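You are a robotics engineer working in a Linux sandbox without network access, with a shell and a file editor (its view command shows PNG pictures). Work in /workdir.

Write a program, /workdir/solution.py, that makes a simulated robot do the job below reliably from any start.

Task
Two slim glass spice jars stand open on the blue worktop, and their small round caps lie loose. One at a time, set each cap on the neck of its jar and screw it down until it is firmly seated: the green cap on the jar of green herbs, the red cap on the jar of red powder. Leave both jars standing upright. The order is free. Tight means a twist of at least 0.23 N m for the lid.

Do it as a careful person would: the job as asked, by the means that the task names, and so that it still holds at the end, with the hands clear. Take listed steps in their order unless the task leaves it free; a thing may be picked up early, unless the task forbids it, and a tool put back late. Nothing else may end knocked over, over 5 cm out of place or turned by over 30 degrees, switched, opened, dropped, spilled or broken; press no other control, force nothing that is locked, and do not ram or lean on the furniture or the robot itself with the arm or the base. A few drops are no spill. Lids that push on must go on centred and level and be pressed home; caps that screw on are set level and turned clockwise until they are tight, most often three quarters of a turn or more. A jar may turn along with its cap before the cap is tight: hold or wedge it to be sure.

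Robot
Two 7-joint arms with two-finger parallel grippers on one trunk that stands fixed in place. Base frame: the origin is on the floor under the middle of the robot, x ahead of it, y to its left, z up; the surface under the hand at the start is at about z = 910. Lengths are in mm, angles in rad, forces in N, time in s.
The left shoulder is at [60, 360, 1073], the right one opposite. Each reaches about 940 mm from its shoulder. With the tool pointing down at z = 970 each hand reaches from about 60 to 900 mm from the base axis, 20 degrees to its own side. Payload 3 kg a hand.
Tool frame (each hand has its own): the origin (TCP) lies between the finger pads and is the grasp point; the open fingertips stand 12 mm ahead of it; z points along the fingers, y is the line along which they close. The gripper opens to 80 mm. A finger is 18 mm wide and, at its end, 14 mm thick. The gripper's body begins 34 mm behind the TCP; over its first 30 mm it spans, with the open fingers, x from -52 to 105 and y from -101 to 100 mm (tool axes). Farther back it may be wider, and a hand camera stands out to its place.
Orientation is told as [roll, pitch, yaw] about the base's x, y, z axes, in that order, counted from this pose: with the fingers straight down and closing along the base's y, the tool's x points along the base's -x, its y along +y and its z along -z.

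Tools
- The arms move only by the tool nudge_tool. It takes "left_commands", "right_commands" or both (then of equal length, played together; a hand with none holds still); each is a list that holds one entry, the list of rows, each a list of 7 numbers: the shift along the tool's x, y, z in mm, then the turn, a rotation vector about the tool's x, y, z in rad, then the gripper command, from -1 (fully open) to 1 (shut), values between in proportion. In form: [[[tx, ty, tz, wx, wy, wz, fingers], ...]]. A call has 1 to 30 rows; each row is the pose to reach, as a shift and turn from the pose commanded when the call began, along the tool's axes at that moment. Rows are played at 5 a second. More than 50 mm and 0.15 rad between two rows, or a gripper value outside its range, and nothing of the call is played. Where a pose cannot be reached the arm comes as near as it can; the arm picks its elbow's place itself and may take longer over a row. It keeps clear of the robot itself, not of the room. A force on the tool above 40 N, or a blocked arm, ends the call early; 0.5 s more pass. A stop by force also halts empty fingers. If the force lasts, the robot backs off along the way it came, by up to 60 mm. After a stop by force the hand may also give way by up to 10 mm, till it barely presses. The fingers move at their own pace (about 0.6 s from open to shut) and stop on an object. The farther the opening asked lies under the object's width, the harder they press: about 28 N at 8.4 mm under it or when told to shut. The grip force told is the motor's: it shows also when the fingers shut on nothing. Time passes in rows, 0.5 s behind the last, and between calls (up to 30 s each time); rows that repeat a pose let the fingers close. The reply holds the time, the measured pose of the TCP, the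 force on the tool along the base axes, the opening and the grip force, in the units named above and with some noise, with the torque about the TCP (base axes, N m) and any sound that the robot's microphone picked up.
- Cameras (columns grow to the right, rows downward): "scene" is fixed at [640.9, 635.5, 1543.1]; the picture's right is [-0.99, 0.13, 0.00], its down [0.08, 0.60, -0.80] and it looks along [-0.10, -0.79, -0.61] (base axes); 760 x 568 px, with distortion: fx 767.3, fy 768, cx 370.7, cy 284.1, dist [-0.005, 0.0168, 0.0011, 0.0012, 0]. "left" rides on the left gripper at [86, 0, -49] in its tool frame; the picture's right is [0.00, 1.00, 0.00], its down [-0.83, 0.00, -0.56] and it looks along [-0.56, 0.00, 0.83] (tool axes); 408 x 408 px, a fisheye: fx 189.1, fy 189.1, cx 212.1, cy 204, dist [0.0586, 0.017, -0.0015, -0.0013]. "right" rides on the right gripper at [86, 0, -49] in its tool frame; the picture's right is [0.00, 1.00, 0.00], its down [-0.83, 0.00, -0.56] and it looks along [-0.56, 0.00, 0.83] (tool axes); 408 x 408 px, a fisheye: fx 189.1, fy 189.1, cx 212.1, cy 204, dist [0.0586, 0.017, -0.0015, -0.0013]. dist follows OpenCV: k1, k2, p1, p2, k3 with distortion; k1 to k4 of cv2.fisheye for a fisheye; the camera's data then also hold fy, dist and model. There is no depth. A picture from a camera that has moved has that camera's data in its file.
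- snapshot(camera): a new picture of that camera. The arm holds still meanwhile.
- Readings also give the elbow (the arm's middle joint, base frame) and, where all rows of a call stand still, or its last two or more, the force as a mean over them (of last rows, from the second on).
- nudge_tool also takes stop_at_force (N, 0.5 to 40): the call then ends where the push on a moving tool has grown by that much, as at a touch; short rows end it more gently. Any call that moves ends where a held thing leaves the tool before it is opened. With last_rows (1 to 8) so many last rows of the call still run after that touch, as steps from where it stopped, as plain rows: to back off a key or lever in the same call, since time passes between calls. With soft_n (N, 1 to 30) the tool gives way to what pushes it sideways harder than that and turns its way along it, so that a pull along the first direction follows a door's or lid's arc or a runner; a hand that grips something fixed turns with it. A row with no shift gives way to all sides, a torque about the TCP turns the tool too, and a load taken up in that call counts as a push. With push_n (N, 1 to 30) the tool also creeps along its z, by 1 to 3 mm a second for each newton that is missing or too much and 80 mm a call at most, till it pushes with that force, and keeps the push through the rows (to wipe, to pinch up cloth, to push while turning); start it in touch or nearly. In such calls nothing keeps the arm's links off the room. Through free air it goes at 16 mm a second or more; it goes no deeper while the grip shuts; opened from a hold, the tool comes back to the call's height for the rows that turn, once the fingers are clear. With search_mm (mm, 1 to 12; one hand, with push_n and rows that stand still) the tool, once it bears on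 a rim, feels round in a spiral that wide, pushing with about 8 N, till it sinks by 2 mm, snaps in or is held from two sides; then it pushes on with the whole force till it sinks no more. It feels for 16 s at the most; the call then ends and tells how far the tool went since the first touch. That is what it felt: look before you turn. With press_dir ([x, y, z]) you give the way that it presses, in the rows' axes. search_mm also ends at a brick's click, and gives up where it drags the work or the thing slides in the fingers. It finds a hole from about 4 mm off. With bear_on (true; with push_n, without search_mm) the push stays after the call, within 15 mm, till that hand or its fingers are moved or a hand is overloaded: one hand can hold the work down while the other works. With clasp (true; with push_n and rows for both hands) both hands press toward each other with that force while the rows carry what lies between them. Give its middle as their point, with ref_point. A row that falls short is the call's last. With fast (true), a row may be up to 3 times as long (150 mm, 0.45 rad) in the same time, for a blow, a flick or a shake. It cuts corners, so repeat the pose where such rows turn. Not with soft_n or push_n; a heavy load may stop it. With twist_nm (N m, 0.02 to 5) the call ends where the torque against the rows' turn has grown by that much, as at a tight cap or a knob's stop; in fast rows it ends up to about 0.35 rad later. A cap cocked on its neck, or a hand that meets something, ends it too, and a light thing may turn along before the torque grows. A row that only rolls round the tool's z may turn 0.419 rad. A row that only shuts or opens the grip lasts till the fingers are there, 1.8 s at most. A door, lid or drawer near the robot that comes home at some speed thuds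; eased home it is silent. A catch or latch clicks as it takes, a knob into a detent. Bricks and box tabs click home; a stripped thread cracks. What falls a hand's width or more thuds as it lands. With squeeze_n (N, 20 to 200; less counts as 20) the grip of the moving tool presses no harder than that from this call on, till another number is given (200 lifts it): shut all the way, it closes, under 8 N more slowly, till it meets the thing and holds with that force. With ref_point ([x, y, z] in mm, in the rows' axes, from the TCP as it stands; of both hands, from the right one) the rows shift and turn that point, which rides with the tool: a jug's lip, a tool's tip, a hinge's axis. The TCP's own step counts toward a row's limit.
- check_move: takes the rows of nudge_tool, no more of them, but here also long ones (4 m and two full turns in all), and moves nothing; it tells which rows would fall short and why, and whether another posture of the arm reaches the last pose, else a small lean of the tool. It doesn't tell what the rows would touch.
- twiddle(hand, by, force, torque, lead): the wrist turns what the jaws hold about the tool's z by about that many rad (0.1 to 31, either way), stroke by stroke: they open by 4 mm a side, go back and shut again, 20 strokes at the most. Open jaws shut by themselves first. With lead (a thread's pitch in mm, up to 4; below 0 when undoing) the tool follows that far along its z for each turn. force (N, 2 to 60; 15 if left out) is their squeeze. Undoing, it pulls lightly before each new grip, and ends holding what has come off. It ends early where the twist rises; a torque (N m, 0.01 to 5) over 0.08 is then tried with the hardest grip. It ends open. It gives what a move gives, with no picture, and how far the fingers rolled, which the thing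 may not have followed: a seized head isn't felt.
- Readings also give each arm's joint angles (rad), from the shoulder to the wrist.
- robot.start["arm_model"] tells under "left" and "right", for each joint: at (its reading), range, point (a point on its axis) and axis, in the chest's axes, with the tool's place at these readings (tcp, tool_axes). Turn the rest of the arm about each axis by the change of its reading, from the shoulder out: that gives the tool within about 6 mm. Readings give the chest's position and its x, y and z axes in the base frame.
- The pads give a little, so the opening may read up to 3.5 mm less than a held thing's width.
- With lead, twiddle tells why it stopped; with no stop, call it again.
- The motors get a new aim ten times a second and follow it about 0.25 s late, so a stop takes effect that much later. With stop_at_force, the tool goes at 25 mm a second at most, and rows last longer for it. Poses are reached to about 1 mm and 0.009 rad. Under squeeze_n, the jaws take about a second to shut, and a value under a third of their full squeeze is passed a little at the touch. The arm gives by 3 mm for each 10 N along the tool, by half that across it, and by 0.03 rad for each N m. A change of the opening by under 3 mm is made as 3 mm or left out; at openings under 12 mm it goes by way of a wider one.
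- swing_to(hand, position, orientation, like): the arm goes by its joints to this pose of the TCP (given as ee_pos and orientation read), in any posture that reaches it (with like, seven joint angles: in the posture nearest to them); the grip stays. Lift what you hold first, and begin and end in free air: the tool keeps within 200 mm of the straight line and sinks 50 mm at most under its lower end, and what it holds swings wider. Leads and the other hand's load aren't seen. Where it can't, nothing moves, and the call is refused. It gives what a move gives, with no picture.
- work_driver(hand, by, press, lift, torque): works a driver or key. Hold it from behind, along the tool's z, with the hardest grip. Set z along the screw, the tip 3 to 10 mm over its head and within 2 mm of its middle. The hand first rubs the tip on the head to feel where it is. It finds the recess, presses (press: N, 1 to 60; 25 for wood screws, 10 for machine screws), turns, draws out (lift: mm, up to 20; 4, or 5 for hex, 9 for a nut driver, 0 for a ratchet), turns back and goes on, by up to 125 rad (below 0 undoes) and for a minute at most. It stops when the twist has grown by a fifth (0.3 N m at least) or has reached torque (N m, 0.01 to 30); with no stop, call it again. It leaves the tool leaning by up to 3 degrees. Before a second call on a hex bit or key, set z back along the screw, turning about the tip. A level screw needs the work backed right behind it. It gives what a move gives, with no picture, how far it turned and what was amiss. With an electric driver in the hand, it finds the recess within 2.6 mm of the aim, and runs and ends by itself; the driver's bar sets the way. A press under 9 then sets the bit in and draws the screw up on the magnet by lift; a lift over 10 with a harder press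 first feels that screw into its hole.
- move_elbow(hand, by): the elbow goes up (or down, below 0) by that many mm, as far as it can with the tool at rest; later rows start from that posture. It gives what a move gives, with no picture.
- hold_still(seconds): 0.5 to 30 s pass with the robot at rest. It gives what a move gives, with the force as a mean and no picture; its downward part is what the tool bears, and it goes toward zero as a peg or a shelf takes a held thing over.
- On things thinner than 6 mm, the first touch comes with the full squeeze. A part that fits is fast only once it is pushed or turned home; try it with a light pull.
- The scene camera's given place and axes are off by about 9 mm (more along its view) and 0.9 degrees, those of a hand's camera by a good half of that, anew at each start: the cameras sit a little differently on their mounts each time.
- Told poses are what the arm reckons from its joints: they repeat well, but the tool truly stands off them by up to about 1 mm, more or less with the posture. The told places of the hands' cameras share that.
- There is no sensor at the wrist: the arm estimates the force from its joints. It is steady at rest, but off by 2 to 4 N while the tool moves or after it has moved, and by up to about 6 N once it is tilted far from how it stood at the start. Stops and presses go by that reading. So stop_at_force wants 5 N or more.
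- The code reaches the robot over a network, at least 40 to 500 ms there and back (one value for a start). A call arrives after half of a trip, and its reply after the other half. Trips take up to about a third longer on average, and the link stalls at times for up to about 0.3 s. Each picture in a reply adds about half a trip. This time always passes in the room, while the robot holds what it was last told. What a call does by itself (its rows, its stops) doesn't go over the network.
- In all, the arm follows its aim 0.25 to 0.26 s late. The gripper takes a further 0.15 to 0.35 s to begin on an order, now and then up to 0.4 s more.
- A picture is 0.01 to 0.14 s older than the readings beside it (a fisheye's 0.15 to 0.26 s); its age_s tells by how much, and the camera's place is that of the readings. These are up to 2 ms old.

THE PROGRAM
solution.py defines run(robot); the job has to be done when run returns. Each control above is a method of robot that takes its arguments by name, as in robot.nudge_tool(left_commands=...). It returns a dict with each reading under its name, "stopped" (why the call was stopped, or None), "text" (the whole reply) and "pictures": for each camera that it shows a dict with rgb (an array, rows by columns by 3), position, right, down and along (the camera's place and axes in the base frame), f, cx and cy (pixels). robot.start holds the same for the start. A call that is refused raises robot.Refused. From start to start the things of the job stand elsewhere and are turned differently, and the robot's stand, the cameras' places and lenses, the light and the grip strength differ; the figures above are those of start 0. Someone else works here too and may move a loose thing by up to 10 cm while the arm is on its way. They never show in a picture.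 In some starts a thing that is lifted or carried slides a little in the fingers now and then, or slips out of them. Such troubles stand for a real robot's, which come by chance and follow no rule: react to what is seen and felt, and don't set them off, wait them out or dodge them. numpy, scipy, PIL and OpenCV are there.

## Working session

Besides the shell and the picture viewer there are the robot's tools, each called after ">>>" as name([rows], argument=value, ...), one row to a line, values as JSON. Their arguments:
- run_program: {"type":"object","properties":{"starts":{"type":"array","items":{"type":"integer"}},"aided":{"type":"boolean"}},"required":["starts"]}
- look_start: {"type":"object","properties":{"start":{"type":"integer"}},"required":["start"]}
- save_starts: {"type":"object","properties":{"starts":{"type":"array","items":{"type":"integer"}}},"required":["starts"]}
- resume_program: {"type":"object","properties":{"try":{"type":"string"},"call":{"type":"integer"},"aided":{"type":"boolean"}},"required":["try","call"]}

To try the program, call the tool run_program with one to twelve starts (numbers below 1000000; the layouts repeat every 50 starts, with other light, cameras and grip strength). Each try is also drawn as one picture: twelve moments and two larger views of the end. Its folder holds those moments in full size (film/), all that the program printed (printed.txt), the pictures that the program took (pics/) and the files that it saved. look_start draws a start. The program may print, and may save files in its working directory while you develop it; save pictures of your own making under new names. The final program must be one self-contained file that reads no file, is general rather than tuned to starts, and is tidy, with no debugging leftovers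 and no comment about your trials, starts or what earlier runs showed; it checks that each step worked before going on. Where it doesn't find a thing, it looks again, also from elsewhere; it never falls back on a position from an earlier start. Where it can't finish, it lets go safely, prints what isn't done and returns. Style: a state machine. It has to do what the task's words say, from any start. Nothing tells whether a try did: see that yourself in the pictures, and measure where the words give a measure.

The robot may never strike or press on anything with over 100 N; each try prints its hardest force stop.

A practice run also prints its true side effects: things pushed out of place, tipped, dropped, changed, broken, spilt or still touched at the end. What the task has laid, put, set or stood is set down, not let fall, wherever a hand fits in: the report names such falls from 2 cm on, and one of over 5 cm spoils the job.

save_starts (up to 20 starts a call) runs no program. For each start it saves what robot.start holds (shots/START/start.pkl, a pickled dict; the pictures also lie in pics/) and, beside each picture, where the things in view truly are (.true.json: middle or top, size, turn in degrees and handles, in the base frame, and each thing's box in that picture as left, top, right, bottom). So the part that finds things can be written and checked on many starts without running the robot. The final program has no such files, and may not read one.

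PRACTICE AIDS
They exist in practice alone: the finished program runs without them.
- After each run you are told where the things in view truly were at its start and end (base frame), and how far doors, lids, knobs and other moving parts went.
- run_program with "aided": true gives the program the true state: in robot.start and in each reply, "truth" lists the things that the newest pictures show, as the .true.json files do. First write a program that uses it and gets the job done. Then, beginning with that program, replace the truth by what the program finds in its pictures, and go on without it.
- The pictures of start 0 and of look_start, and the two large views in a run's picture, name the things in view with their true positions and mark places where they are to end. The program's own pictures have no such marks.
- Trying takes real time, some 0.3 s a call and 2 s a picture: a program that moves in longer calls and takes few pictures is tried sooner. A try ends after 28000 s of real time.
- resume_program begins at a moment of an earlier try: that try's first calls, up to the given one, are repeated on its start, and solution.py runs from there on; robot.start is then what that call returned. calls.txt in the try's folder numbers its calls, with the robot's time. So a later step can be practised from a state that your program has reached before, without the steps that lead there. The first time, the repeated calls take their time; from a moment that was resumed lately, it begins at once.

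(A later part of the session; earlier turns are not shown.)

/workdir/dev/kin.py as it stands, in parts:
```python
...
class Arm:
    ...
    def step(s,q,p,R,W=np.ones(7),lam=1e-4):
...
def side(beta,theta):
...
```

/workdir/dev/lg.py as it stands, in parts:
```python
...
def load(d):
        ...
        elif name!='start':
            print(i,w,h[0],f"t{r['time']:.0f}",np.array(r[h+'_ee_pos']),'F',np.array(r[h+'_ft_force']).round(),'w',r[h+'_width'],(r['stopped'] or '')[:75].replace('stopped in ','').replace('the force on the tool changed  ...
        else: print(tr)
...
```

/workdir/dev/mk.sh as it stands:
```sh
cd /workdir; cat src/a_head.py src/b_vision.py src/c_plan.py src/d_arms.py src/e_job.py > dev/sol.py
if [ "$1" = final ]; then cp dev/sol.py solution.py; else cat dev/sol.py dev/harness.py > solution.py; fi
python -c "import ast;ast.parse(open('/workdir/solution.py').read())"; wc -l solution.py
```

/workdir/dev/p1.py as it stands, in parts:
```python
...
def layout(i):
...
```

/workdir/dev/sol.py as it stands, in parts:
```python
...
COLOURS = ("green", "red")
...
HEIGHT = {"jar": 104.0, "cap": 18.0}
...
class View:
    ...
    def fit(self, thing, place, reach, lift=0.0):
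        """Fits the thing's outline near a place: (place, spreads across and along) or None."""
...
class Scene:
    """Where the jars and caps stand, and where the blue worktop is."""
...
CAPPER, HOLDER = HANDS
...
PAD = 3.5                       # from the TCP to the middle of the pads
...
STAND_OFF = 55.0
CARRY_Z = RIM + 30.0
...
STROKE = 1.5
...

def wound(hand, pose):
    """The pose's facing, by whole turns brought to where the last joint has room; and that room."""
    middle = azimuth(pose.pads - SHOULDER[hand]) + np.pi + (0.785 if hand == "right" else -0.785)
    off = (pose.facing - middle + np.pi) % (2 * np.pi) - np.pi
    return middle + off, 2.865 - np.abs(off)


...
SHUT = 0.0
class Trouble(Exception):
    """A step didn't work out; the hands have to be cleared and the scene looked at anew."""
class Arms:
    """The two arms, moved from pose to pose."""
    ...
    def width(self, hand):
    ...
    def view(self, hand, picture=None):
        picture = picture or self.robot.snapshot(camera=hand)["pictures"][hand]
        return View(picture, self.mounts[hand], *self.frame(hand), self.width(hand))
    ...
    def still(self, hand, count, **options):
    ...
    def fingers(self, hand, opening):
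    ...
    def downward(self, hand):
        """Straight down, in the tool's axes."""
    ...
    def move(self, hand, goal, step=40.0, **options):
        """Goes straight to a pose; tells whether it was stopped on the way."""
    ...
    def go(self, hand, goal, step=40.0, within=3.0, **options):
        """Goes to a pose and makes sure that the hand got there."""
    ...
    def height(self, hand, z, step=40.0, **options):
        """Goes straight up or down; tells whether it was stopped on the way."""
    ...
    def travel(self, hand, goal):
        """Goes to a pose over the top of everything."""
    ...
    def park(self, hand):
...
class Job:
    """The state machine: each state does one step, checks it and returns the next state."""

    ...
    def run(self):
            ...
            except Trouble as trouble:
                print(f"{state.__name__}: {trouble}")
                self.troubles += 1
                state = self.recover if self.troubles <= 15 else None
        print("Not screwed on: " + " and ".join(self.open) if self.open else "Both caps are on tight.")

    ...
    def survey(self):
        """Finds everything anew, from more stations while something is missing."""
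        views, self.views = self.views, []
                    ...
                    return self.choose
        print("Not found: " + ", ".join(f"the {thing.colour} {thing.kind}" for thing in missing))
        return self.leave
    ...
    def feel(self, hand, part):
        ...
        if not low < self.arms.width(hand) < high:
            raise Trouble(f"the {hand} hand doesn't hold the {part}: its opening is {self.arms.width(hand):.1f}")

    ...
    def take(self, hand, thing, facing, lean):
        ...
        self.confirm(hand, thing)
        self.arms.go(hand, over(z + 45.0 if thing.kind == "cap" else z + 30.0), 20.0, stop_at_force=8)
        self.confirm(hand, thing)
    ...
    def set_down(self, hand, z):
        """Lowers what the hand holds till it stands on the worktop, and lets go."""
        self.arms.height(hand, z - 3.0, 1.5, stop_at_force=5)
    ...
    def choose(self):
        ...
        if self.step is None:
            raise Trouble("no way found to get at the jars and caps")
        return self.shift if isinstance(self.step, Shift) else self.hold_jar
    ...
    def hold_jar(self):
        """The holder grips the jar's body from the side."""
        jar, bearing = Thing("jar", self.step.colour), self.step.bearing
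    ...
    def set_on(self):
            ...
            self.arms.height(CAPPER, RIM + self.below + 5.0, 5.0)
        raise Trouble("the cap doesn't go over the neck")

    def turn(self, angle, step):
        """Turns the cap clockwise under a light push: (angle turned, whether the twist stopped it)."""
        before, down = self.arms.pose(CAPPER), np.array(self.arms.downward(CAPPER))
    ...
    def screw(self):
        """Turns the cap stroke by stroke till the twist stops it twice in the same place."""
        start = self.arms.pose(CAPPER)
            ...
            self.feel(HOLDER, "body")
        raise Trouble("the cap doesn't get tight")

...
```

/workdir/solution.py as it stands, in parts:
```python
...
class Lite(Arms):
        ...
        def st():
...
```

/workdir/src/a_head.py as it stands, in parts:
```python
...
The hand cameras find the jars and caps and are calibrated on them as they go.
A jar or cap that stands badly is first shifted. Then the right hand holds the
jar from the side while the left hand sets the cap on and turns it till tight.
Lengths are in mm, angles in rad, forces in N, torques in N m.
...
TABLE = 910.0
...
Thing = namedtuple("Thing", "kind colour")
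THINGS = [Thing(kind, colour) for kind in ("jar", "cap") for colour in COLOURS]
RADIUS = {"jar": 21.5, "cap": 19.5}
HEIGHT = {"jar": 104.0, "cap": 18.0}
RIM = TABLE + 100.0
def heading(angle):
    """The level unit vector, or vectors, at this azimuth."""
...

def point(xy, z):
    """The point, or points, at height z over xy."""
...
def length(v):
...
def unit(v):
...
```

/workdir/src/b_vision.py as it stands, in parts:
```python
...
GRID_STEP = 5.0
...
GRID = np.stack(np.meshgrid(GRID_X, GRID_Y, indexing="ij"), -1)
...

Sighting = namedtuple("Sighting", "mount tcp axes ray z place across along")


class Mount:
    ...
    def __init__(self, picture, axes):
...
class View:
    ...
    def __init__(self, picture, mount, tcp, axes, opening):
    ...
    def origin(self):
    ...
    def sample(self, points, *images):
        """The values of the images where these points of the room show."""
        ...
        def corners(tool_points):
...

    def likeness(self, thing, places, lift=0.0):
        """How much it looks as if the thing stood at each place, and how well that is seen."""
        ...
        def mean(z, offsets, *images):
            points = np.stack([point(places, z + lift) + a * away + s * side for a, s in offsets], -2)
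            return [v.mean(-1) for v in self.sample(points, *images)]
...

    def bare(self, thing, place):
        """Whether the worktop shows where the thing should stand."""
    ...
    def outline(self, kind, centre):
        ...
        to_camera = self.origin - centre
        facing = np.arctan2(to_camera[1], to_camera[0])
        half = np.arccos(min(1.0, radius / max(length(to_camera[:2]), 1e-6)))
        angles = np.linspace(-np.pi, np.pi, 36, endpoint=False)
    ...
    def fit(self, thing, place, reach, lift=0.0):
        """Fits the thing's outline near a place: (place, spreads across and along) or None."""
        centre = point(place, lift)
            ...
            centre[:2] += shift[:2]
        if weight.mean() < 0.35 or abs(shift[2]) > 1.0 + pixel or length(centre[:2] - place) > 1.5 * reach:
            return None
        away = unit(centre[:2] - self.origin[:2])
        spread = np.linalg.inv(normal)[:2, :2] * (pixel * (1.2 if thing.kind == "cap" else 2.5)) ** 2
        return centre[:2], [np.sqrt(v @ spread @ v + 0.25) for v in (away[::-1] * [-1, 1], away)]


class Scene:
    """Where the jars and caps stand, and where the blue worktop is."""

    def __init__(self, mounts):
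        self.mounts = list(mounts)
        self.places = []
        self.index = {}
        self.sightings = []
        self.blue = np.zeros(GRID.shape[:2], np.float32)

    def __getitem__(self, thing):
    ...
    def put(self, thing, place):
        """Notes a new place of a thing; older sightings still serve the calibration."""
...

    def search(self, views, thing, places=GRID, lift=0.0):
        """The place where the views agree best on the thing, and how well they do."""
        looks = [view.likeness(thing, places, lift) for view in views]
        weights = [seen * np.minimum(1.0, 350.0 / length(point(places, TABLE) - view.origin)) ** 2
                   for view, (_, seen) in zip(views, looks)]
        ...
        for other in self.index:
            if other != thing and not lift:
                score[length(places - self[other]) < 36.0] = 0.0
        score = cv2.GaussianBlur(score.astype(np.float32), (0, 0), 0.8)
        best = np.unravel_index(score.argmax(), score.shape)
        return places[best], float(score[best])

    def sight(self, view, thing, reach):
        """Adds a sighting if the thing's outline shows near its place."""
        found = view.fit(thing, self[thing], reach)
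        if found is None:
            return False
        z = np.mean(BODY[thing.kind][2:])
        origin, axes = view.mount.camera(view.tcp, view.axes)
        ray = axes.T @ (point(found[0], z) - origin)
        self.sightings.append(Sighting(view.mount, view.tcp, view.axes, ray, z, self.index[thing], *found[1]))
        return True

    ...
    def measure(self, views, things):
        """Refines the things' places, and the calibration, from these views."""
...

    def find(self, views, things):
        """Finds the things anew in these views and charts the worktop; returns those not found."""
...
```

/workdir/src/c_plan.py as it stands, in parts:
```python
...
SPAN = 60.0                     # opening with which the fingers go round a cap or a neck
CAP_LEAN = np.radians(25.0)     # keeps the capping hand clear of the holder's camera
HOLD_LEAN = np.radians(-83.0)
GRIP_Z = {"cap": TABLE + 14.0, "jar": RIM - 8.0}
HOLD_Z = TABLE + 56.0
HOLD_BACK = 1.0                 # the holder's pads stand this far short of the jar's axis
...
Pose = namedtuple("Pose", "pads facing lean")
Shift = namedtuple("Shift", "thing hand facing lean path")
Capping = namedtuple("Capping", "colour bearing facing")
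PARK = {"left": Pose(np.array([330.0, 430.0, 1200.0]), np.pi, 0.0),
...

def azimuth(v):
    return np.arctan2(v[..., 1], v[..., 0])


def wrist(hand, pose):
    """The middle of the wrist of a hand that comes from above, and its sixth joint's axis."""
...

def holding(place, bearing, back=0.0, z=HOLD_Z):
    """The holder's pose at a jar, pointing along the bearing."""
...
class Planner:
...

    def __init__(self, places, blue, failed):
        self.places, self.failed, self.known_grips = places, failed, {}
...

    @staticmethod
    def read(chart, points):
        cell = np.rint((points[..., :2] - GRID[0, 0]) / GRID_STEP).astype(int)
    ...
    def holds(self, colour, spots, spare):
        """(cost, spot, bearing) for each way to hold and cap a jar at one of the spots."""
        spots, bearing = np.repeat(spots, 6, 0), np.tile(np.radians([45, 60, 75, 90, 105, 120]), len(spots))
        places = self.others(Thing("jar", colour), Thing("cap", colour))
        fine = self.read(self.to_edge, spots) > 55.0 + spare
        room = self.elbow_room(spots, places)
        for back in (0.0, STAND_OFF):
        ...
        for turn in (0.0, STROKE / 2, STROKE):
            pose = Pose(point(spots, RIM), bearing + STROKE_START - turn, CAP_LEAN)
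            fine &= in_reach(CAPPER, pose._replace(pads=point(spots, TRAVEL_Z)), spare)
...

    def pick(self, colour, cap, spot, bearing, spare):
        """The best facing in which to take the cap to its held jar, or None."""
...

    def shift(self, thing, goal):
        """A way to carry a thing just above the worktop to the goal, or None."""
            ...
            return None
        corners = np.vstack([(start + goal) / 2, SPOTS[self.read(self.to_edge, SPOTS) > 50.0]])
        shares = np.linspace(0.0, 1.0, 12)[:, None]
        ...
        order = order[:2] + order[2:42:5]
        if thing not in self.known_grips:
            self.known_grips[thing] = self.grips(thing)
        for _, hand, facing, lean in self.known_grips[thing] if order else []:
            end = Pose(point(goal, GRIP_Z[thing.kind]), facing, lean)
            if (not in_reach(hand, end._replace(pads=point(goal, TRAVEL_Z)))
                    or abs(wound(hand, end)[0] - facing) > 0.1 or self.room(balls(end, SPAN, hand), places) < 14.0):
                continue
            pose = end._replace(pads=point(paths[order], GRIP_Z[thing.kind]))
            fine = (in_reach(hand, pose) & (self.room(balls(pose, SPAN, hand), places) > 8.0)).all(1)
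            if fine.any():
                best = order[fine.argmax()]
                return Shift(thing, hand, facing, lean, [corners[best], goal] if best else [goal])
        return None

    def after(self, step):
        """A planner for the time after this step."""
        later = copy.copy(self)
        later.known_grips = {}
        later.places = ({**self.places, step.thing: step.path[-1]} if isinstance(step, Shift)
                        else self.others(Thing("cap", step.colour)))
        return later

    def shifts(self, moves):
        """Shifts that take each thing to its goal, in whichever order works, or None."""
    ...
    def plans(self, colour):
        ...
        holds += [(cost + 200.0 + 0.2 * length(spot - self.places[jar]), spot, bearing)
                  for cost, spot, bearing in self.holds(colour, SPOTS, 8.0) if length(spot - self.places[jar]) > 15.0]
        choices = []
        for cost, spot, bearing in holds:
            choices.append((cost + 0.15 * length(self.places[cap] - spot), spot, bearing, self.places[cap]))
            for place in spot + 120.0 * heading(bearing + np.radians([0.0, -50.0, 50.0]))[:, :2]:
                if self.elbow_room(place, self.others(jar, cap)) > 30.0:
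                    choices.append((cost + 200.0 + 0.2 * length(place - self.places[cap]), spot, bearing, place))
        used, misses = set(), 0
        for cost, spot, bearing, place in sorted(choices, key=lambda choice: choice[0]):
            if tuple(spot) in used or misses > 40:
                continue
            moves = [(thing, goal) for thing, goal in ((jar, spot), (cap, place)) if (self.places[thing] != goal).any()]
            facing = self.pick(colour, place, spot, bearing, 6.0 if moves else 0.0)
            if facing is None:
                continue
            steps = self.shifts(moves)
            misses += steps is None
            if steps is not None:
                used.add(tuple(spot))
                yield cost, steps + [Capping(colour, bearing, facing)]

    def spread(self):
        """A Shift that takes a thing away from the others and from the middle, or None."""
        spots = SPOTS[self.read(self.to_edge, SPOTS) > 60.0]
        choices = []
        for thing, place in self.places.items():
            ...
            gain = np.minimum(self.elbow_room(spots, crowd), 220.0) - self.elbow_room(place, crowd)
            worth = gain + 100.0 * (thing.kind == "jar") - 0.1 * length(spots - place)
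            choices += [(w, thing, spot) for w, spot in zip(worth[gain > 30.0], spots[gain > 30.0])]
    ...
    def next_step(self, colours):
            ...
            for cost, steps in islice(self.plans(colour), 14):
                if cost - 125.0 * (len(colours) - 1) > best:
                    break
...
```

```bash
cd /workdir; cp -r src dev/src_v1; python - <<'E'
import re
p='src/b_vision.py'; s=open(p).read()
s=s.replace('''Sighting = namedtuple("Sighting", "mount tcp axes ray z place across along")
''','''# A thing's place as one picture shows it, with the spreads across and along the line of sight.
Fit = namedtuple("Fit", "place across along clean")
Sighting = namedtuple("Sighting", "mount tcp axes ray z place across along")
''')
s=s.replace('''    def likeness(self, thing, places, lift=0.0):''','''    def likeness(self, thing, places):''').replace("point(places, z + lift)","point(places, z)")
s=s.replace('''    def bare(self, thing, place):''','''    def crown(self, colour, place):
        """How much it looks as if the cap sat on the jar at this place, and how well that is seen."""
        away = point(place - self.origin[:2], 0.0)
        top = point(place, RIM + 2.0) + 8.0 * heading(azimuth(away) + np.array([-0.8, 0.0, 0.8]))
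        tint, seen = self.sample(top[None], self.tint[Thing("cap", colour)], self.open)
        slanted = length(away) > 0.6 * (self.origin[2] - RIM)
        return tint.mean(), seen.min() * slanted * min(1.0, 250.0 / length(top[1] - self.origin)) ** 2

    def bare(self, thing, place):''')
s=s.replace('''        facing = np.arctan2(to_camera[1], to_camera[0])
''','''        facing = azimuth(to_camera)
''')
s=s.replace('''"""Fits the thing's outline near a place: (place, spreads across and along) or None."""''','''"""The Fit of the thing's outline near a place, or None if it doesn't show there."""''')
a=s.index("        if weight.mean() < 0.35 or abs(shift[2])"); b=s.index("class Scene")
s=s[:a]+'''        away = unit(centre[:2] - self.origin[:2])
        on_edge = (clear > 0.5) & (np.abs(offset - normals[:, :2] @ shift[:2]) < 1.5 + pixel)
        foot = normals[:, :2] @ away <= np.quantile(normals[:, :2] @ away, 0.3)
        if min(on_edge.mean(), on_edge[foot].mean()) < 0.25 or length(centre[:2] - place) > 1.5 * reach:
            return None
        spread = np.linalg.inv(normal)[:2, :2] * (pixel * (1.2 if thing.kind == "cap" else 2.5)) ** 2
        across = away[::-1] * [-1, 1]
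        return Fit(centre[:2], np.sqrt(across @ spread @ across + 0.25), np.sqrt(away @ spread @ away + 1.0),
                   weight.mean() > 0.35 and abs(shift[2]) < 1.0 + pixel)


'''+s[b:]
s=s.replace('''    """Where the jars and caps stand, and where the blue worktop is."""''','''    """Where the jars and loose caps stand, which jars have their caps on, and where the worktop is."""''')
s=s.replace('''        self.sightings = []
        self.blue''','''        self.sightings = []
        self.capped = set()
        self.blue''')
s=s.replace("def search(self, views, thing, places=GRID, lift=0.0):","def search(self, views, thing):")
s=s.replace("view.likeness(thing, places, lift) for","view.likeness(thing, GRID) for").replace("length(point(places, TABLE) - view.origin)) ** 2","length(point(GRID, TABLE) - view.origin)) ** 2")
s=s.replace('''            if other != thing and not lift:
                score[length(places - self[other]) < 36.0] = 0.0''','''            score[length(GRID - self[other]) < 36.0] = 0.0''').replace("return places[best], float","return GRID[best], float")
s=s.replace('''        if found is None:
            return False
        z = np.mean''','''        if found is None or not found.clean:
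            return False
        z = np.mean''').replace("point(found[0], z) - origin","point(found.place, z) - origin")
s=s.replace('''        self.sightings.append(Sighting(view.mount, view.tcp, view.axes, ray, z, self.index[thing], *found[1]))''','''        self.sightings.append(
            Sighting(view.mount, view.tcp, view.axes, ray, z, self.index[thing], found.across, found.along))''')
a=s.index("    def find(self")
s=s[:a]+'''    def shows_cap(self, views, colour):
        """Whether the views show the cap on top of its jar."""
        like, seen = np.transpose([view.crown(colour, self[Thing("jar", colour)]) for view in views])
        return like @ seen > 0.45 * seen.sum() + 0.05

    def find(self, views):
        """Finds everything anew in these views and charts the worktop; returns what isn't found."""
        self.index, self.capped = {}, set()
        for thing in THINGS:
            if thing.kind == "cap" and Thing("jar", thing.colour) in self.index and self.shows_cap(views, thing.colour):
                self.capped.add(thing.colour)
                continue
            place, score = self.search(views, thing)
            if score > 0.42:
                self.put(thing, place)
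        found = self.measure(views, list(self.index)) | {Thing("cap", colour) for colour in self.capped}
        for view in views:
            blue, seen = view.sample(point(GRID, TABLE), view.blue, view.open)
            self.blue = np.maximum(self.blue, cv2.blur(blue * seen, (3, 3)))
        return [thing for thing in THINGS if thing not in found]
'''
open(p,'w').write(s)

p='src/a_head.py'; s=open(p).read()
s=s.replace('''def point(xy, z):''','''def azimuth(v):
    return np.arctan2(v[..., 1], v[..., 0])


def point(xy, z):''')
s=s.replace('''A jar or cap that stands badly is first shifted. Then the right hand holds the
jar from the side while the left hand sets the cap on and turns it till tight.''','''A jar or cap that stands badly is first shifted. One hand sets the cap on the
neck; then the right hand holds the jar while the left turns the cap till tight.''')
s=s.replace('HEIGHT = {"jar": 104.0','HEIGHT = {"jar": 107.0')
open(p,'w').write(s)

p='src/c_plan.py'; s=open(p).read()
s=s.replace('''def azimuth(v):
    return np.arctan2(v[..., 1], v[..., 0])


''','')
s=s.replace('''CAP_LEAN = np.radians(25.0)     # keeps the capping hand clear of the holder's camera''','''TURN_LEAN = np.radians(25.0)    # keeps the turning hand clear of the holder's camera''')
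s=s.replace('''GRIP_Z = {"cap": TABLE + 14.0, "jar": RIM - 8.0}
''','''# Ways to take a thing from above, by the part that is gripped: lean and height of the pads.
GRIPS = {"cap": ((0.0, TABLE + 11.5), (0.2, TABLE + 13.0), (0.44, TABLE + 14.0)),
         "neck": ((0.0, RIM - 8.0), (0.44, RIM - 8.0), (0.61, RIM - 8.0)),
         "body": ((0.0, RIM - 28.0),)}
TURN_Z = RIM + 3.0
''')
s=s.replace("CAP_LEAN","TURN_LEAN").replace("CAPPER","TURNER")
s=s.replace('''Shift = namedtuple("Shift", "thing hand facing lean path")
Capping = namedtuple("Capping", "colour bearing facing")''','''Shift = namedtuple("Shift", "thing hand grip path")
Capping = namedtuple("Capping", "colour hand grip bearing")''')
s=s.replace('''def holding(place''','''def at(pose, place, z=None):
    """The pose moved over another place, and to another height if one is given."""
    return pose._replace(pads=point(place, pose.pads[2] if z is None else z))


def part_of(thing, capped):
    """What a thing is gripped by from above."""
    return "cap" if thing.kind == "cap" else "body" if thing.colour in capped else "neck"


def holding(place''')
a=s.index("    def __init__(self, places, blue, failed):"); b=s.index("    @staticmethod\n    def read")
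s=s[:a]+'''    def __init__(self, scene, failed):
        self.places = {thing: scene[thing] for thing in scene.index}
        self.capped, self.failed, self.known_grips = scene.capped, failed, {}
        square = np.ones((7, 7), np.uint8)
        blue = cv2.morphologyEx((scene.blue > 0.6).astype(np.uint8), cv2.MORPH_OPEN, square)
        labels = cv2.connectedComponents(blue, connectivity=4)[1]
        top = labels == np.bincount(labels[blue > 0], minlength=2).argmax()
        for thing, place in self.places.items():
            top |= length(GRID - place) < RADIUS[thing.kind] + 20.0
        top = cv2.morphologyEx(top.astype(np.uint8), cv2.MORPH_CLOSE, square)
        behind_edge = np.maximum.accumulate(cv2.erode(top, np.ones((11, 11), np.uint8)), 0)
        clutter = cv2.morphologyEx(behind_edge & (1 - top), cv2.MORPH_OPEN, square)
        self.to_edge, self.to_clutter = (GRID_STEP * cv2.distanceTransform(free, cv2.DIST_L2, 5).clip(0, 200)
                                         for free in (top, 1 - clutter))

'''+s[b:]
s=s.replace('''"""(cost, spot, bearing) for each way to hold and cap a jar at one of the spots."""''','''"""(cost, spot, bearing) for each way to hold a jar at one of the spots and turn its cap."""''')
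s=s.replace("Pose(point(spots, RIM), bearing + STROKE_START","Pose(point(spots, TURN_Z - 3.0), bearing + STROKE_START")
a=s.index("    def pick(self"); b=s.index("    def shift(self")
s=s[:a]+'''    def grips(self, thing, place, ways):
        """(cost, hand, pose) for each of these ways to take a thing at a place from above, cheapest first."""
        found = []
        for hand in HANDS:
            for lean, z in ways:
                pose = Pose(point(place, z), FACINGS, lean)
                facing, slack = wound(hand, pose)
                room = self.room(balls(pose, SPAN, hand), self.others(thing))
                fine = in_reach(hand, pose) & in_reach(hand, at(pose, place, TRAVEL_Z - 30.0)) & (room > 8.0)
                stretch = np.maximum(length(wrist(hand, pose)[0] - SHOULDER[hand]) - 640.0, 0.0)
                cost = (self.dislike(hand, pose) + 20.0 * lean + 0.4 * stretch
                        - np.minimum(room, 40.0) - 5.0 * np.minimum(slack, 1.5))
                found += [(c, hand, pose._replace(facing=f)) for c, f in zip(cost[fine], facing[fine])]
        return sorted(found, key=lambda grip: grip[0])

    def can_end(self, hand, pose, places, spare=0.0):
        """Whether a hand that keeps its facing can come down to this pose among these things."""
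        return (in_reach(hand, at(pose, pose.pads, TRAVEL_Z), spare) and abs(wound(hand, pose)[0] - pose.facing) < 0.1
                and self.room(balls(pose, SPAN, hand), places) > 12.0 + spare)

    def pick(self, colour, place, spot, spare):
        """A hand, and its upright grip, to take the cap from a place to its jar at a spot; or None."""
        cap, jar = Thing("cap", colour), Thing("jar", colour)
        key = (cap, *place)
        if key not in self.known_grips:
            apart = copy.copy(self)
            apart.places = self.others(jar)
            self.known_grips[key] = apart.grips(cap, place, GRIPS["cap"][:1])
        upright = Pose(point(spot, TRAVEL_Z), FACINGS, 0.0)
        able = [hand for hand in HANDS if in_reach(hand, upright, spare).any()]
        for _, hand, grip in self.known_grips[key]:
            if (hand in able and in_reach(hand, at(grip, place, TRAVEL_Z), spare)
                    and self.room(balls(grip, SPAN, hand), {jar: spot}) > 10.0 + spare
                    and self.can_end(hand, at(grip, spot, RIM), self.others(cap, jar), spare)):
                return hand, grip
        return None

'''+s[b:]
a=s.index("        if thing not in self.known_grips:"); b=s.index("    def shifts(self")
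s=s[:a]+'''        if thing not in self.known_grips:
            self.known_grips[thing] = self.grips(thing, start, GRIPS[part_of(thing, self.capped)])
        for _, hand, grip in self.known_grips[thing] if order else []:
            if self.can_end(hand, at(grip, goal), places):
                pose = at(grip, paths[order])
                fine = (in_reach(hand, pose) & (self.room(balls(pose, SPAN, hand), places) > 8.0)).all(1)
                if fine.any():
                    best = order[fine.argmax()]
                    return Shift(thing, hand, grip, [corners[best], goal] if best else [goal])
        return None

    def after(self, step):
        """A planner for the time after this step."""
        later = copy.copy(self)
        later.known_grips = {}
        if isinstance(step, Shift):
            later.places = {**self.places, step.thing: step.path[-1]}
        else:
            later.places, later.capped = self.others(Thing("cap", step.colour)), self.capped | {step.colour}
        return later

'''+s[b:]
a=s.index("        choices = []\n        for cost, spot, bearing in holds:"); b=s.index("    def spread(self")
s=s[:a]+'''        choices = []
        for cost, spot, bearing in holds:
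            choices.append((cost, spot, bearing, self.places.get(cap)))
            for place in spot + 130.0 * heading(FACINGS[::4])[:, :2] if cap in self.places else []:
                if self.read(self.to_edge, place) > 50.0 and self.elbow_room(place, self.others(jar, cap)) > 40.0:
                    choices.append((cost + 100.0 + 0.1 * length(place - self.places[cap]), spot, bearing, place))
        used, misses = set(), 0
        for cost, spot, bearing, place in sorted(choices, key=lambda choice: choice[0]):
            if tuple(spot) in used or misses > 40:
                continue
            moves = [(thing, goal) for thing, goal in ((jar, spot), (cap, place))
                     if goal is not None and (self.places[thing] != goal).any()]
            pick = (None, None) if place is None else self.pick(colour, place, spot, 6.0 if moves else 0.0)
            if pick is None:
                continue
            steps = self.shifts(moves)
            misses += steps is None
            if steps is not None:
                used.add(tuple(spot))
                yield cost, steps + [Capping(colour, *pick, bearing)]

'''+s[b:]
s=s.replace('''worth = gain + 100.0 * (thing.kind == "jar") - 0.1''','''worth = gain + 100.0 * (part_of(thing, self.capped) == "neck") - 0.1''')
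s=s.replace("if cost - 125.0 * (len(colours) - 1) > best:","if cost - 125.0 * (len(colours) - 1) > best:")
open(p,'w').write(s)
E
cat dev/p1.py
```

```text
from data import *
import time
exec(''.join(open('../src/'+f).read() for f in('a_head.py','b_vision.py','c_plan.py')))
np.set_printoptions(precision=0,suppress=True,linewidth=220)
def layout(i):
    s=pickle.load(open(f'../shots/{i}/start.pkl','rb')); th={}; dial=None
    for f in glob.glob(f'../shots/{i}/pics/*.true.json'):
        for t in json.load(open(f))['things']:
            if t['name'] in('lid','spice jar'): th[tuple(t['centre'])]=t
            if t['name']=='cooker oven dial': dial=t['centre']
    V=[('s',h,s['pictures'][h],s) for h in('left','right')]
    T=name(V,th); P={t:T[t.colour,t.kind][:2].astype(float) for t in THINGS}
    if dial is None: dial=[min(P[THINGS[2]][0]-22,548),292]
    return P,dial
def blue(P,dial):
    e=dial[0]-35
    b=(GRID[...,0]>e)&(GRID[...,0]<e+570)&(GRID[...,1]<dial[1]-50)
    b&=length(GRID-[e-36,-730])>120
    b&=length(GRID-((P[THINGS[2]]+P[THINGS[3]])/2+[430,-420]))>70
    return b.astype(np.float32)
def play(P,B,rng):
    P=dict(P); todo=list(COLOURS); out=[]; tm=0
    for n in range(10):
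        t0=time.time(); st=Planner(P,B,[]).next_step(todo); tm=max(tm,time.time()-t0)
        if st is None: out.append('NONE'); break
        if isinstance(st,Capping):
            out.append(f'CAP {st.colour[0]} b{np.degrees(st.bearing):.0f} f{np.degrees(st.facing):.0f}'); todo.remove(st.colour); del P[Thing('cap',st.colour)]
            if not todo: break
        else:
            out.append(f'{st.thing.kind} {st.thing.colour[0]} {st.hand[0]} {np.degrees(st.facing):.0f}/{np.degrees(st.lean):.0f} {np.array(st.path).ravel()}'); P[st.thing]=st.path[-1]+rng.normal(0,1.5,2)
    else: out.append('LOOP')
    return out,tm
if __name__=='__main__':
    rng=np.random.default_rng(0)
    for i in range(40):
        P,dial=layout(i); out,tm=play(P,blue(P,dial),rng); print(i,f'{tm:.1f}',' | '.join(out))
```

```bash
cd /workdir; python - <<'E'
p='src/c_plan.py'; s=open(p).read()
s=s.replace('''        fine = self.read(self.to_edge, spots) > 55.0 + spare
        room = self.elbow_room(spots, places)''','''        fine, room = True, self.elbow_room(spots, places)''')
s=s.replace('''                                         for free in (top, 1 - clutter))
''','''                                         for free in (top, 1 - clutter))
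        self.spots = SPOTS[self.read(self.to_edge, SPOTS) > 60.0]
''')
s=s.replace("self.holds(colour, SPOTS, 8.0) if length(spot - self.places[jar]) > 15.0]","self.holds(colour, self.spots, 8.0)\n                  if length(spot - self.places[jar]) > 15.0]")
s=s.replace("SPOTS[self.read(self.to_edge, SPOTS) > 50.0]])","self.spots])")
s=s.replace('''        spots = SPOTS[self.read(self.to_edge, SPOTS) > 60.0]
        choices = []''','''        spots, choices = self.spots, []''')
open(p,'w').write(s)
p='dev/p1.py'; s=open(p).read()
a=s.index("def play(")
s=s[:a]+'''class Fake:
    def __init__(s,P,B): s.index=dict(P); s.blue=B; s.capped=set()
    def __getitem__(s,t): return s.index[t]
def play(P,B,rng):
    S=Fake(P,B); todo=list(COLOURS); out=[]; tm=0; nj=nc=0
    for n in range(10):
        t0=time.time(); st=Planner(S,[]).next_step(todo); tm=max(tm,time.time()-t0)
        if st is None: out.append('NONE'); break
        if isinstance(st,Capping):
            out.append(f'CAP {st.colour[0]} {st.hand[0]}{np.degrees(st.grip.facing):.0f} b{np.degrees(st.bearing):.0f}'); todo.remove(st.colour); del S.index[Thing('cap',st.colour)]; S.capped=S.capped|{st.colour}
            if not todo: break
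        else:
            nj+=st.thing.kind=='jar'; nc+=st.thing.kind=='cap'
            out.append(f'{part_of(st.thing,S.capped)} {st.thing.colour[0]} {st.hand[0]}{np.degrees(st.grip.facing):.0f}/{np.degrees(st.grip.lean):.0f} {S[st.thing]}>{np.array(st.path).ravel()}'); S.index[st.thing]=st.path[-1]+rng.normal(0,1.5,2)
    else: out.append('LOOP')
    return out,tm,nj,nc
if __name__=='__main__':
    rng=np.random.default_rng(0); J=C=0
    for i in range(40):
        P,dial=layout(i); out,tm,nj,nc=play(P,blue(P,dial),rng); J+=nj; C+=nc; print(i,f'{tm:.1f}',' | '.join(out).replace('.','').replace('  ',' '))
    print(J,C)
'''
open(p,'w').write(s)
E
cd dev; python p1.py
```

```text
0 1.9 neck r r225/25 [765 32]>[650 100] | CAP r l30 b90 | neck g l225/35 [798 105]>[ 620 -110] | CAP g l180 b90
1 0.5 CAP r r180 b105 | CAP g l45 b60
2 1.1 neck g r165/25 [ 703 -282]>[710 70] | CAP g l30 b90 | neck r r165/25 [ 855 -414]>[ 650 -140] | CAP r r165 b105
3 0.2 CAP g l90 b120 | CAP r r240 b90
4 1.8 neck r r180/25 [769 -58]>[ 650 -140] | CAP r r180 b105 | neck g l60/0 [711 227]>[620 220] | CAP g l105 b75
5 2.4 neck r r225/35 [766 71]>[590 100] | CAP r l30 b105 | neck g l45/0 [728 166]>[710 70] | CAP g l135 b90
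6 1.2 neck r r165/0 [ 482 -311]>[ 620 -140 680 -20] | CAP r l60 b90 | CAP g l75 b90
7 1.4 neck r r165/0 [ 728 -175]>[ 500 -200] | CAP r l60 b90 | CAP g l45 b105
8 0.7 neck r r150/0 [ 699 -411]>[ 650 -140] | CAP r r330 b105 | CAP g l105 b90
9 1.6 neck g l180/25 [754 -1]>[ 740 -110 500 -170] | CAP g l45 b90 | CAP r l45 b90
10 1.8 neck g r225/0 [ 761 -133]>[680 70 620 130] | CAP g l45 b75 | neck r r165/0 [ 760 -237]>[650 -80] | CAP r r210 b90
11 2.3 neck r r165/0 [ 617 -240]>[ 560 -200] | neck g l135/35 [798 11]>[710 70] | CAP g l45 b90 | CAP r l30 b90
12 1.0 neck g r195/35 [ 895 -245]>[650 100] | CAP g l30 b75 | neck r r150/0 [ 639 -345]>[ 770 -230 650 -140] | CAP r r240 b105
13 0.6 neck g r180/0 [ 623 -105]>[ 710 -110 650  70] | CAP g l30 b60 | neck r r165/0 [ 686 -216]>[ 650 -140] | CAP r r210 b105
14 0.9 neck g r165/25 [ 751 -265]>[710 70] | CAP g l30 b90 | neck r r135/0 [ 696 -518]>[ 650 -140] | CAP r r165 b105
15 1.4 neck g r165/0 [ 504 -297]>[ 590 -290 620  70] | CAP g l30 b90 | neck r r150/0 [ 660 -346]>[ 590 -170] | CAP r r180 b90
16 2.2 neck r l15/0 [ 519 -159]>[ 620 -110] | CAP r l30 b90 | CAP g l30 b90
17 2.0 neck r r210/25 [764 11]>[590 100] | CAP r l60 b90 | neck g l45/0 [748 134]>[710 70] | CAP g l105 b90
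18 0.7 neck g r165/25 [ 725 -141]>[710 70] | CAP g l30 b90 | neck r r165/0 [ 662 -326]>[ 650 -140] | CAP r r165 b105
19 1.3 neck r r165/0 [ 723 -264]>[ 530 -230] | CAP g l30 b105 | CAP r l15 b90
20 2.8 CAP r l30 b105 | neck g l45/0 [642 151]>[ 500 -20 560 -200] | CAP g l45 b90
21 1.6 neck g l120/25 [701 -95]>[680 130] | CAP g l30 b75 | neck r r165/0 [ 696 -225]>[ 620 -110] | CAP r l75 b90
22 1.3 neck r r165/0 [ 584 -318]>[ 530 -230] | CAP r r225 b90 | CAP g l30 b120
23 1.2 neck r r165/0 [ 777 -262]>[650 70 530 220] | CAP r r255 b75 | CAP g l30 b90
24 0.2 CAP r l90 b90 | CAP g l30 b90
25 2.5 CAP r l15 b90 | neck g r180/0 [ 740 -133]>[650 -80] | CAP g l30 b90
26 1.8 neck r r165/0 [ 602 -223]>[ 590 -200 500 -140] | CAP g l105 b105 | CAP r r240 b90
27 1.4 neck r r165/0 [ 602 -328]>[650 -80] | CAP r l30 b105 | CAP g l15 b90
28 1.3 neck g l105/25 [726 -36]>[ 590 -170] | CAP g l45 b90 | neck r r165/0 [ 765 -177]>[620 130] | CAP r l30 b105
29 1.4 neck g r180/0 [720 -97]>[650 70] | CAP g l15 b75 | neck r r165/0 [ 663 -291]>[ 620 -170] | CAP r r165 b105
30 0.6 neck r r180/25 [ 788 -115]>[710 70] | CAP r l75 b90 | CAP g l45 b90
31 2.8 neck g l150/25 [777  3]>[650 130] | CAP g l75 b90 | neck r r180/25 [809 -84]>[650 -80] | CAP r l75 b90
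32 1.6 neck g r180/25 [761 -48]>[650 70] | CAP g l30 b60 | neck r r165/0 [ 726 -286]>[ 650 -140] | CAP r r195 b105
33 0.6 neck g r165/25 [ 662 -193]>[710 70] | CAP g l30 b90 | CAP r r195 b90
34 1.8 neck r r165/0 [ 721 -238]>[ 620 -110] | CAP r r315 b90 | CAP g l90 b90
35 1.9 neck g r180/0 [720 -72]>[680 10] | CAP g l30 b90 | neck r r165/0 [ 551 -290]>[ 560 -200] | CAP r l30 b90
36 0.6 CAP r r240 b75 | neck g l15/0 [ 575 -106]>[650 -80] | CAP g l90 b90
37 2.0 neck r l150/25 [772 43]>[590 100] | CAP r l60 b105 | neck g l45/0 [728 194]>[710 70] | CAP g l45 b90
38 2.6 neck r r180/0 [ 696 -135]>[ 560 -200] | neck g l45/0 [728 69]>[710 70] | CAP g l45 b90 | CAP r l15 b90
39 1.2 neck g l105/25 [702 -64]>[680 130] | CAP g l45 b90 | CAP r l30 b90
57 0
```

```bash
cd /workdir; sed -i 's/CAPPER/TURNER/g' src/d_arms.py; cat > src/e_job.py <<'E'

# -------------------------------------------------------------------- the job

# Where the hands look from: hand, place and facings in degrees. The later ones are for what is still missing.
STATIONS = [("left", (550.0, 70.0), (225, 135, 45)), ("right", (600.0, -220.0), (135, 225, 315)),
            ("right", (700.0, -400.0), (120, 210, 300)), ("left", (700.0, 200.0), (240, 150, 60)),
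            ("right", (440.0, -330.0), (120, 210, 300)), ("left", (440.0, 180.0), (240, 150, 60))]
LOOK_Z = TABLE + 260.0
WIDTHS = {"cap": (35.5, 40.0), "neck": (29.5, 36.5), "body": (39.0, 45.0)}
HOVER = 5.0         # how far above the worktop a thing is shifted
LEG = 30.0          # how far a jar is carried between two looks at it
PLAY = 1.0          # how far off the neck's middle a cap still goes on
AIMS = np.stack(np.meshgrid(*[np.linspace(-6.0, 6.0, 49)] * 2), -1)
TWIST = 0.5
MAX_TROUBLES, MAX_SHIFTS, MAX_TAPS, MAX_TURN = 12, 14, 25, 15.0


def named(thing):
    return f"the {thing.colour} {thing.kind}"


class Job:
    """The state machine: each state does one step, checks it and returns the next state."""

    def __init__(self, robot):
        self.arms = Arms(robot)
        self.scene = Scene(self.arms.mounts.values())
        self.views = [self.arms.view(hand, robot.start["pictures"][hand]) for hand in HANDS]
        self.open = list(COLOURS)
        self.step = None
        self.taken_at = None
        self.shifts = 0

    def run(self):
        state, troubles = self.survey, 0
        while state and troubles < MAX_TROUBLES + 3:
            try:
                state = state()
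            except Trouble as trouble:
                print(f"{state.__name__}: {trouble}")
                troubles += 1
                state = self.recover if troubles < MAX_TROUBLES else self.leave
        print("Not screwed on: " + " and ".join(self.open) if self.open else "Both caps are on tight.")

    # What the states have in common

    @property
    def jar(self):
        return Thing("jar", self.step.colour)

    def look(self, hand):
        """A new view, which must not show bare worktop where something stood."""
        view = self.arms.view(hand)
        for thing in self.scene.index:
            if view.bare(thing, self.scene[thing]):
                raise Trouble(f"{named(thing)} is no longer where it was")
        return view

    def confirm(self, hand, thing):
        """A new view, which must show the thing where it is believed to be."""
        view = self.look(hand)
        if view.fit(thing, self.scene[thing], 6.0) is None:
            self.arms.failed.append((hand, self.arms.pose(hand)))
            raise Trouble(f"{named(thing)} doesn't show where it should")
        return view

    def pinpoint(self, hand, thing, grip):
        """Measures a thing's place from two sides with an upright hand, which ends over it."""
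        above = at(grip, self.scene[thing], TRAVEL_Z)
        quarter = max((-np.pi / 2, np.pi / 2), key=lambda q: wound(hand, above._replace(facing=grip.facing + q))[1])
        views = []
        for facing in (grip.facing + np.copysign(np.pi / 2, quarter), grip.facing):
            self.arms.travel(hand, above._replace(facing=facing))
            views.append(self.look(hand))
        if not self.scene.measure(views, [thing]):
            self.arms.failed.append((hand, grip))
            raise Trouble(f"{named(thing)} doesn't show where it should")

    def feel(self, hand, part):
        low, high = WIDTHS[part]
        if not low < self.arms.width(hand) < high:
            raise Trouble(f"the {hand} hand doesn't hold the {part}: its opening is {self.arms.width(hand):.1f}")

    def grip(self, hand, part):
        self.arms.fingers(hand, SHUT)
        self.feel(hand, part)

    def take(self, hand, thing, grip):
        """Comes down on a thing from above, looks at it once more and grips it."""
        place, z = self.scene[thing], grip.pads[2]
        top = TABLE + HEIGHT[thing.kind]
        self.arms.go(hand, at(grip, place, top + 25.0), 20.0, stop_at_force=8)
        if thing.kind == "jar":
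            self.confirm(hand, thing)
        else:
            self.look(hand)
        self.arms.go(hand, at(grip, place, z + 12.0), 5.0, stop_at_force=8)
        self.arms.go(hand, at(grip, place), 4.0, within=0.8, stop_at_force=8)
        self.grip(hand, part_of(thing, self.scene.capped))

    def set_down(self, hand, z):
        """Lowers what the hand holds till it stands on the worktop, and lets go."""
        self.arms.height(hand, z - 3.0, 1.5, stop_at_force=5)
        self.arms.fingers(hand, SPAN)

    def hang(self, hand, jar, lift):
        """Where a held jar's foot is seen, counted from the fingers."""
        pads = self.arms.pose(hand).pads[:2]
        found = self.arms.view(hand).fit(jar, pads, 6.0, lift)
        if found is None:
            raise Trouble(f"{named(jar)} doesn't hang straight in the fingers")
        return found.place - pads

    def carry(self, hand, thing, start, path):
        """Carries a thing just above the worktop; a jar is watched for sliding in the fingers."""
        hung = self.hang(hand, thing, 0.0) if thing.kind == "jar" else None
        self.arms.height(hand, start.pads[2] + HOVER, 2.5)
        for here, there in zip([start.pads[:2]] + path, path):
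            for place in np.linspace(here, there, int(length(there - here) / LEG) + 2)[1:]:
                self.arms.go(hand, at(start, place, start.pads[2] + HOVER), 8.0)
                self.feel(hand, part_of(thing, self.scene.capped))
                if hung is not None and length(self.hang(hand, thing, HOVER) - hung) > 3.5:
                    raise Trouble(f"{named(thing)} has slid in the fingers")

    def turn(self, angle, step):
        """Turns the cap clockwise under a light push: (angle turned, whether the twist stopped it)."""
        before, down = self.arms.pose(TURNER), np.array(self.arms.downward(TURNER))
        rows = [[0, 0, 0, *(a * down)] for a in np.linspace(0.0, angle, int(np.ceil(abs(angle) / step)) + 1)[1:]]
        self.arms.play(TURNER, rows, ref_point=[0.0, 0.0, PAD], push_n=6, press_dir=down.tolist(), twist_nm=TWIST)
        return before.facing - self.arms.pose(TURNER).facing, "torque" in (self.arms.now["stopped"] or "")

    def let_go_of_cap(self):
        """Takes the push off the cap before opening, which would else flick the jar."""
        self.arms.still(TURNER, 4, push_n=1, press_dir=self.arms.downward(TURNER))
        self.arms.fingers(TURNER, SPAN)

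    def let_go_of_jar(self):
        pose = self.arms.pose(HOLDER)
        self.arms.fingers(HOLDER, 80.0)
        self.arms.move(HOLDER, pose._replace(pads=pose.pads - STAND_OFF * heading(pose.facing)), 15.0)

    def clear_hands(self):
        """Puts a carried cap back, lets go of everything and takes both hands out of the way."""
        home, self.taken_at = self.taken_at, None
        if home is not None and self.arms.width(self.step.hand) > WIDTHS["cap"][0]:
            self.arms.height(self.step.hand, CARRY_Z, 10.0)
            self.arms.go(self.step.hand, at(home, home.pads, CARRY_Z), 25.0)
            self.arms.height(self.step.hand, home.pads[2] + 10.0, 10.0, stop_at_force=6)
            self.set_down(self.step.hand, home.pads[2])
        for hand in HANDS:
            pose = self.arms.pose(hand)
            if pose.lean < -1.0 and pose.pads[2] < TRAVEL_Z:
                if self.arms.opening[hand] == SHUT:
                    self.let_go_of_jar()
                self.arms.height(hand, TRAVEL_Z + 10.0)
            elif self.arms.opening[hand] == SHUT:
                self.arms.fingers(hand, SPAN)
            self.arms.park(hand)

    # The states

    def survey(self):
        """Finds everything anew, from more stations while something is missing."""
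        views, self.views = self.views, []
        for number, (hand, place, facings) in enumerate(STATIONS):
            self.arms.park(other(hand))
            for facing in np.radians(facings):
                self.arms.travel(hand, Pose(point(place, LOOK_Z), facing, 0.0))
                views.append(self.arms.view(hand))
            if number:
                missing = self.scene.find(views)
                if not missing:
                    return self.choose
        print("Not found: " + ", ".join(map(named, missing)))
        return self.leave

    def choose(self):
        """Picks the next step from where everything stands."""
        if not self.open or self.shifts >= MAX_SHIFTS:
            return self.leave
        self.step = Planner(self.scene, self.arms.failed).next_step(self.open)
        if self.step is None:
            raise Trouble("no way found to get at the jars and caps")
        if isinstance(self.step, Shift):
            return self.shift
        return self.hold_jar if self.step.colour in self.scene.capped else self.fetch_cap

    def shift(self):
        """Takes a jar or a cap to a better place."""
        thing, hand, grip, path = self.step
        self.shifts += 1
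        self.arms.park(other(hand))
        self.arms.opening[hand] = SPAN
        above = at(grip, grip.pads, TRAVEL_Z)
        self.arms.travel(hand, above if in_reach(hand, above) else at(grip, grip.pads, TRAVEL_Z - 30.0))
        self.scene.measure([self.look(hand)], [thing])
        self.take(hand, thing, grip)
        start = self.arms.pose(hand)
        try:
            self.carry(hand, thing, start, path)
        finally:
            self.set_down(hand, start.pads[2])
        self.scene.put(thing, self.arms.pose(hand).pads)
        self.arms.height(hand, TRAVEL_Z)
        self.scene.measure([self.confirm(hand, thing)], [thing])
        return self.choose

    def fetch_cap(self):
        """Takes the cap and brings it over the neck."""
        colour, hand, grip, _ = self.step
        cap = Thing("cap", colour)
        self.arms.park(other(hand))
        self.arms.opening[hand] = SPAN
        self.pinpoint(hand, self.jar, grip)
        self.pinpoint(hand, cap, grip)
        self.take(hand, cap, grip)
        self.taken_at = self.arms.pose(hand)
        self.arms.height(hand, CARRY_Z)
        self.feel(hand, "cap")
        self.arms.go(hand, at(grip, self.scene[self.jar], CARRY_Z))
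        self.feel(hand, "cap")
        self.confirm(hand, self.jar)
        return self.set_on

    def set_on(self):
        """Lowers the cap over the neck; where it lands on the rim, tries the likeliest place not yet tried."""
        colour, hand, grip, _ = self.step
        ahead = heading(grip.facing)[:2]
        off_middle = (self.scene[Thing("cap", colour)] - self.taken_at.pads[:2]) @ ahead
        aims = self.scene[self.jar] - off_middle * ahead + AIMS
        chance = (1.0 + (length(AIMS) / 2.5) ** 2) ** -3
        on_rim = self.taken_at.pads[2] + RIM - TABLE
        z = on_rim + 8.0
        for _ in range(MAX_TAPS):
            best = np.unravel_index(cv2.GaussianBlur(chance, (0, 0), 2.5).argmax(), chance.shape)
            self.arms.go(hand, at(grip, aims[best], z), 5.0, within=0.4)
            touched = self.arms.height(hand, on_rim - 18.0, 2.0, stop_at_force=5)
            self.feel(hand, "cap")
            pads = self.arms.pose(hand).pads
            if not touched:
                raise Trouble("the cap meets no neck")
            if pads[2] < on_rim - 4.5:
                self.taken_at = None
                self.arms.fingers(hand, SPAN)
                self.scene.cover(colour)
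                return self.hold_jar
            chance[length(aims - pads[:2]) < PLAY] *= 0.1
            z = pads[2] + 3.0
            self.arms.height(hand, z, 3.0)
        raise Trouble("the cap doesn't go over the neck")

    def hold_jar(self):
        """The holder grips the jar's body from the side."""
        place, bearing = self.scene[self.jar], self.step.bearing
        self.arms.park(TURNER)
        self.arms.park(HOLDER)
        self.arms.opening[HOLDER] = 80.0
        self.arms.go(HOLDER, holding(place, bearing, STAND_OFF, TRAVEL_Z + 10.0))
        self.look(HOLDER)
        self.arms.go(HOLDER, holding(place, bearing, STAND_OFF), 10.0, stop_at_force=10)
        if not self.scene.shows_cap([self.confirm(HOLDER, self.jar)], self.step.colour):
            raise Trouble(f"the cap doesn't show on {named(self.jar)}")
        self.arms.go(HOLDER, holding(place, bearing), 8.0, within=0.8, stop_at_force=10)
        self.grip(HOLDER, "body")
        pads, ahead = self.arms.pose(HOLDER).pads[:2], heading(bearing)[:2]
        self.scene.put(self.jar, pads + ahead * ((place - pads) @ ahead))
        return self.screw

    def screw(self):
        """Turns the cap stroke by stroke till the twist stops it twice in the same place."""
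        start = Pose(point(self.scene[self.jar], TURN_Z), self.step.bearing + STROKE_START, TURN_LEAN)
        self.arms.opening[TURNER] = SPAN
        self.arms.travel(TURNER, at(start, start.pads, TRAVEL_Z))
        self.arms.go(TURNER, at(start, start.pads, TURN_Z + 25.0), 20.0, stop_at_force=8)
        self.arms.go(TURNER, at(start, start.pads, TURN_Z + 8.0), 5.0, stop_at_force=8)
        total = 0.0
        while total < MAX_TURN:
            self.arms.go(TURNER, at(start, start.pads, TURN_Z - min(0.57 * total, 3.0)), within=0.8)
            self.grip(TURNER, "cap")
            self.feel(HOLDER, "body")
            angle, stopped = self.turn(STROKE, 0.1 if total < 2.5 else 0.05)
            if stopped:
                more, stopped = self.turn(0.3, 0.025)
                angle += more
            total += angle
            self.feel(TURNER, "cap")
            self.let_go_of_cap()
            if stopped:
                print("total", round(total, 2), round(more, 2))
                return self.release
        raise Trouble("the cap doesn't get tight")

    def release(self):
        """Lets go of the jar and makes sure that it stands with its cap on."""
        self.arms.height(TURNER, TRAVEL_Z)
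        self.arms.park(TURNER)
        self.let_go_of_jar()
        if not self.scene.shows_cap([self.confirm(HOLDER, self.jar)], self.step.colour):
            raise Trouble(f"the cap doesn't show on {named(self.jar)}")
        self.open.remove(self.step.colour)
        self.clear_hands()
        return self.choose

    def recover(self):
        self.clear_hands()
        return self.survey

    def leave(self):
        self.clear_hands()


def other(hand):
    return HANDS[1 - HANDS.index(hand)]


def run(robot):
    Job(robot).run()
E
python - <<'E'
p='src/b_vision.py'; s=open(p).read()
s=s.replace('''    def search(self''','''    def cover(self, colour):
        """Notes that a cap is no longer loose, but on its jar."""
        del self.index[Thing("cap", colour)]
        self.capped.add(colour)

    def search(self''')
open(p,'w').write(s)
p='src/e_job.py'; s=open(p).read()
s=s.replace('''        quarter = max((-np.pi / 2, np.pi / 2), key=lambda q: wound(hand, above._replace(facing=grip.facing + q))[1])
        views = []
        for facing in (grip.facing + np.copysign(np.pi / 2, quarter), grip.facing):''','''        views = []
        for facing in (grip.facing + np.copysign(np.pi / 2, neutral(hand, above) - grip.facing), grip.facing):''')
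open(p,'w').write(s)
p='src/c_plan.py'; s=open(p).read()
s=s.replace('''def wound(hand, pose):''','''def neutral(hand, pose):
    """The facing that the hand has there with its last joint in the middle of its range."""
    return azimuth(pose.pads - SHOULDER[hand]) + np.pi + (0.785 if hand == "right" else -0.785)


def wound(hand, pose):''').replace('''    middle = azimuth(pose.pads - SHOULDER[hand]) + np.pi + (0.785 if hand == "right" else -0.785)
''','''    middle = neutral(hand, pose)
''')
open(p,'w').write(s)
E
sh dev/mk.sh; python -m pyflakes dev/sol.py 2>/dev/null | head
cat > dev/sm.py <<'E'
# short summary of runs
from lg import *
import glob,os
for d in sorted(glob.glob('/workdir/runs/%s_start*'%sys.argv[1]),key=lambda s:int(s.split('start')[1])):
    L=load(d); taps=[]; prev=None; sh=0; fmax=0
    for name,k,r,st,ex in L[1:]:
        s=st[0] if st else None
        if s=='set_on' and prev!='set_on': taps.append(0)
        if s=='set_on' and k.get('stop_at_force'): taps[-1]+=1
        if s=='shift' and prev!='shift': sh+=1
        prev=s
        for h in('left','right'):
            if h+'_ft_force' in r: fmax=max(fmax,np.linalg.norm(r[h+'_ft_force']))
    tilt=max([t['tilt'] for e in L for t in e[2].get('truth') or [] if t['name']=='spice jar'] or [-1])
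    print(os.path.basename(d),'calls',len(L),'pics',sum(e[0]=='snapshot' for e in L),'taps',taps,'F%.0f'%fmax,'jartilt',tilt,'|',open(d+'/printed.txt').read().replace('\n',' | ')[:int(sys.argv[2]) if len(sys.argv)>2 else 0])
E
```

```text
1130 solution.py
```

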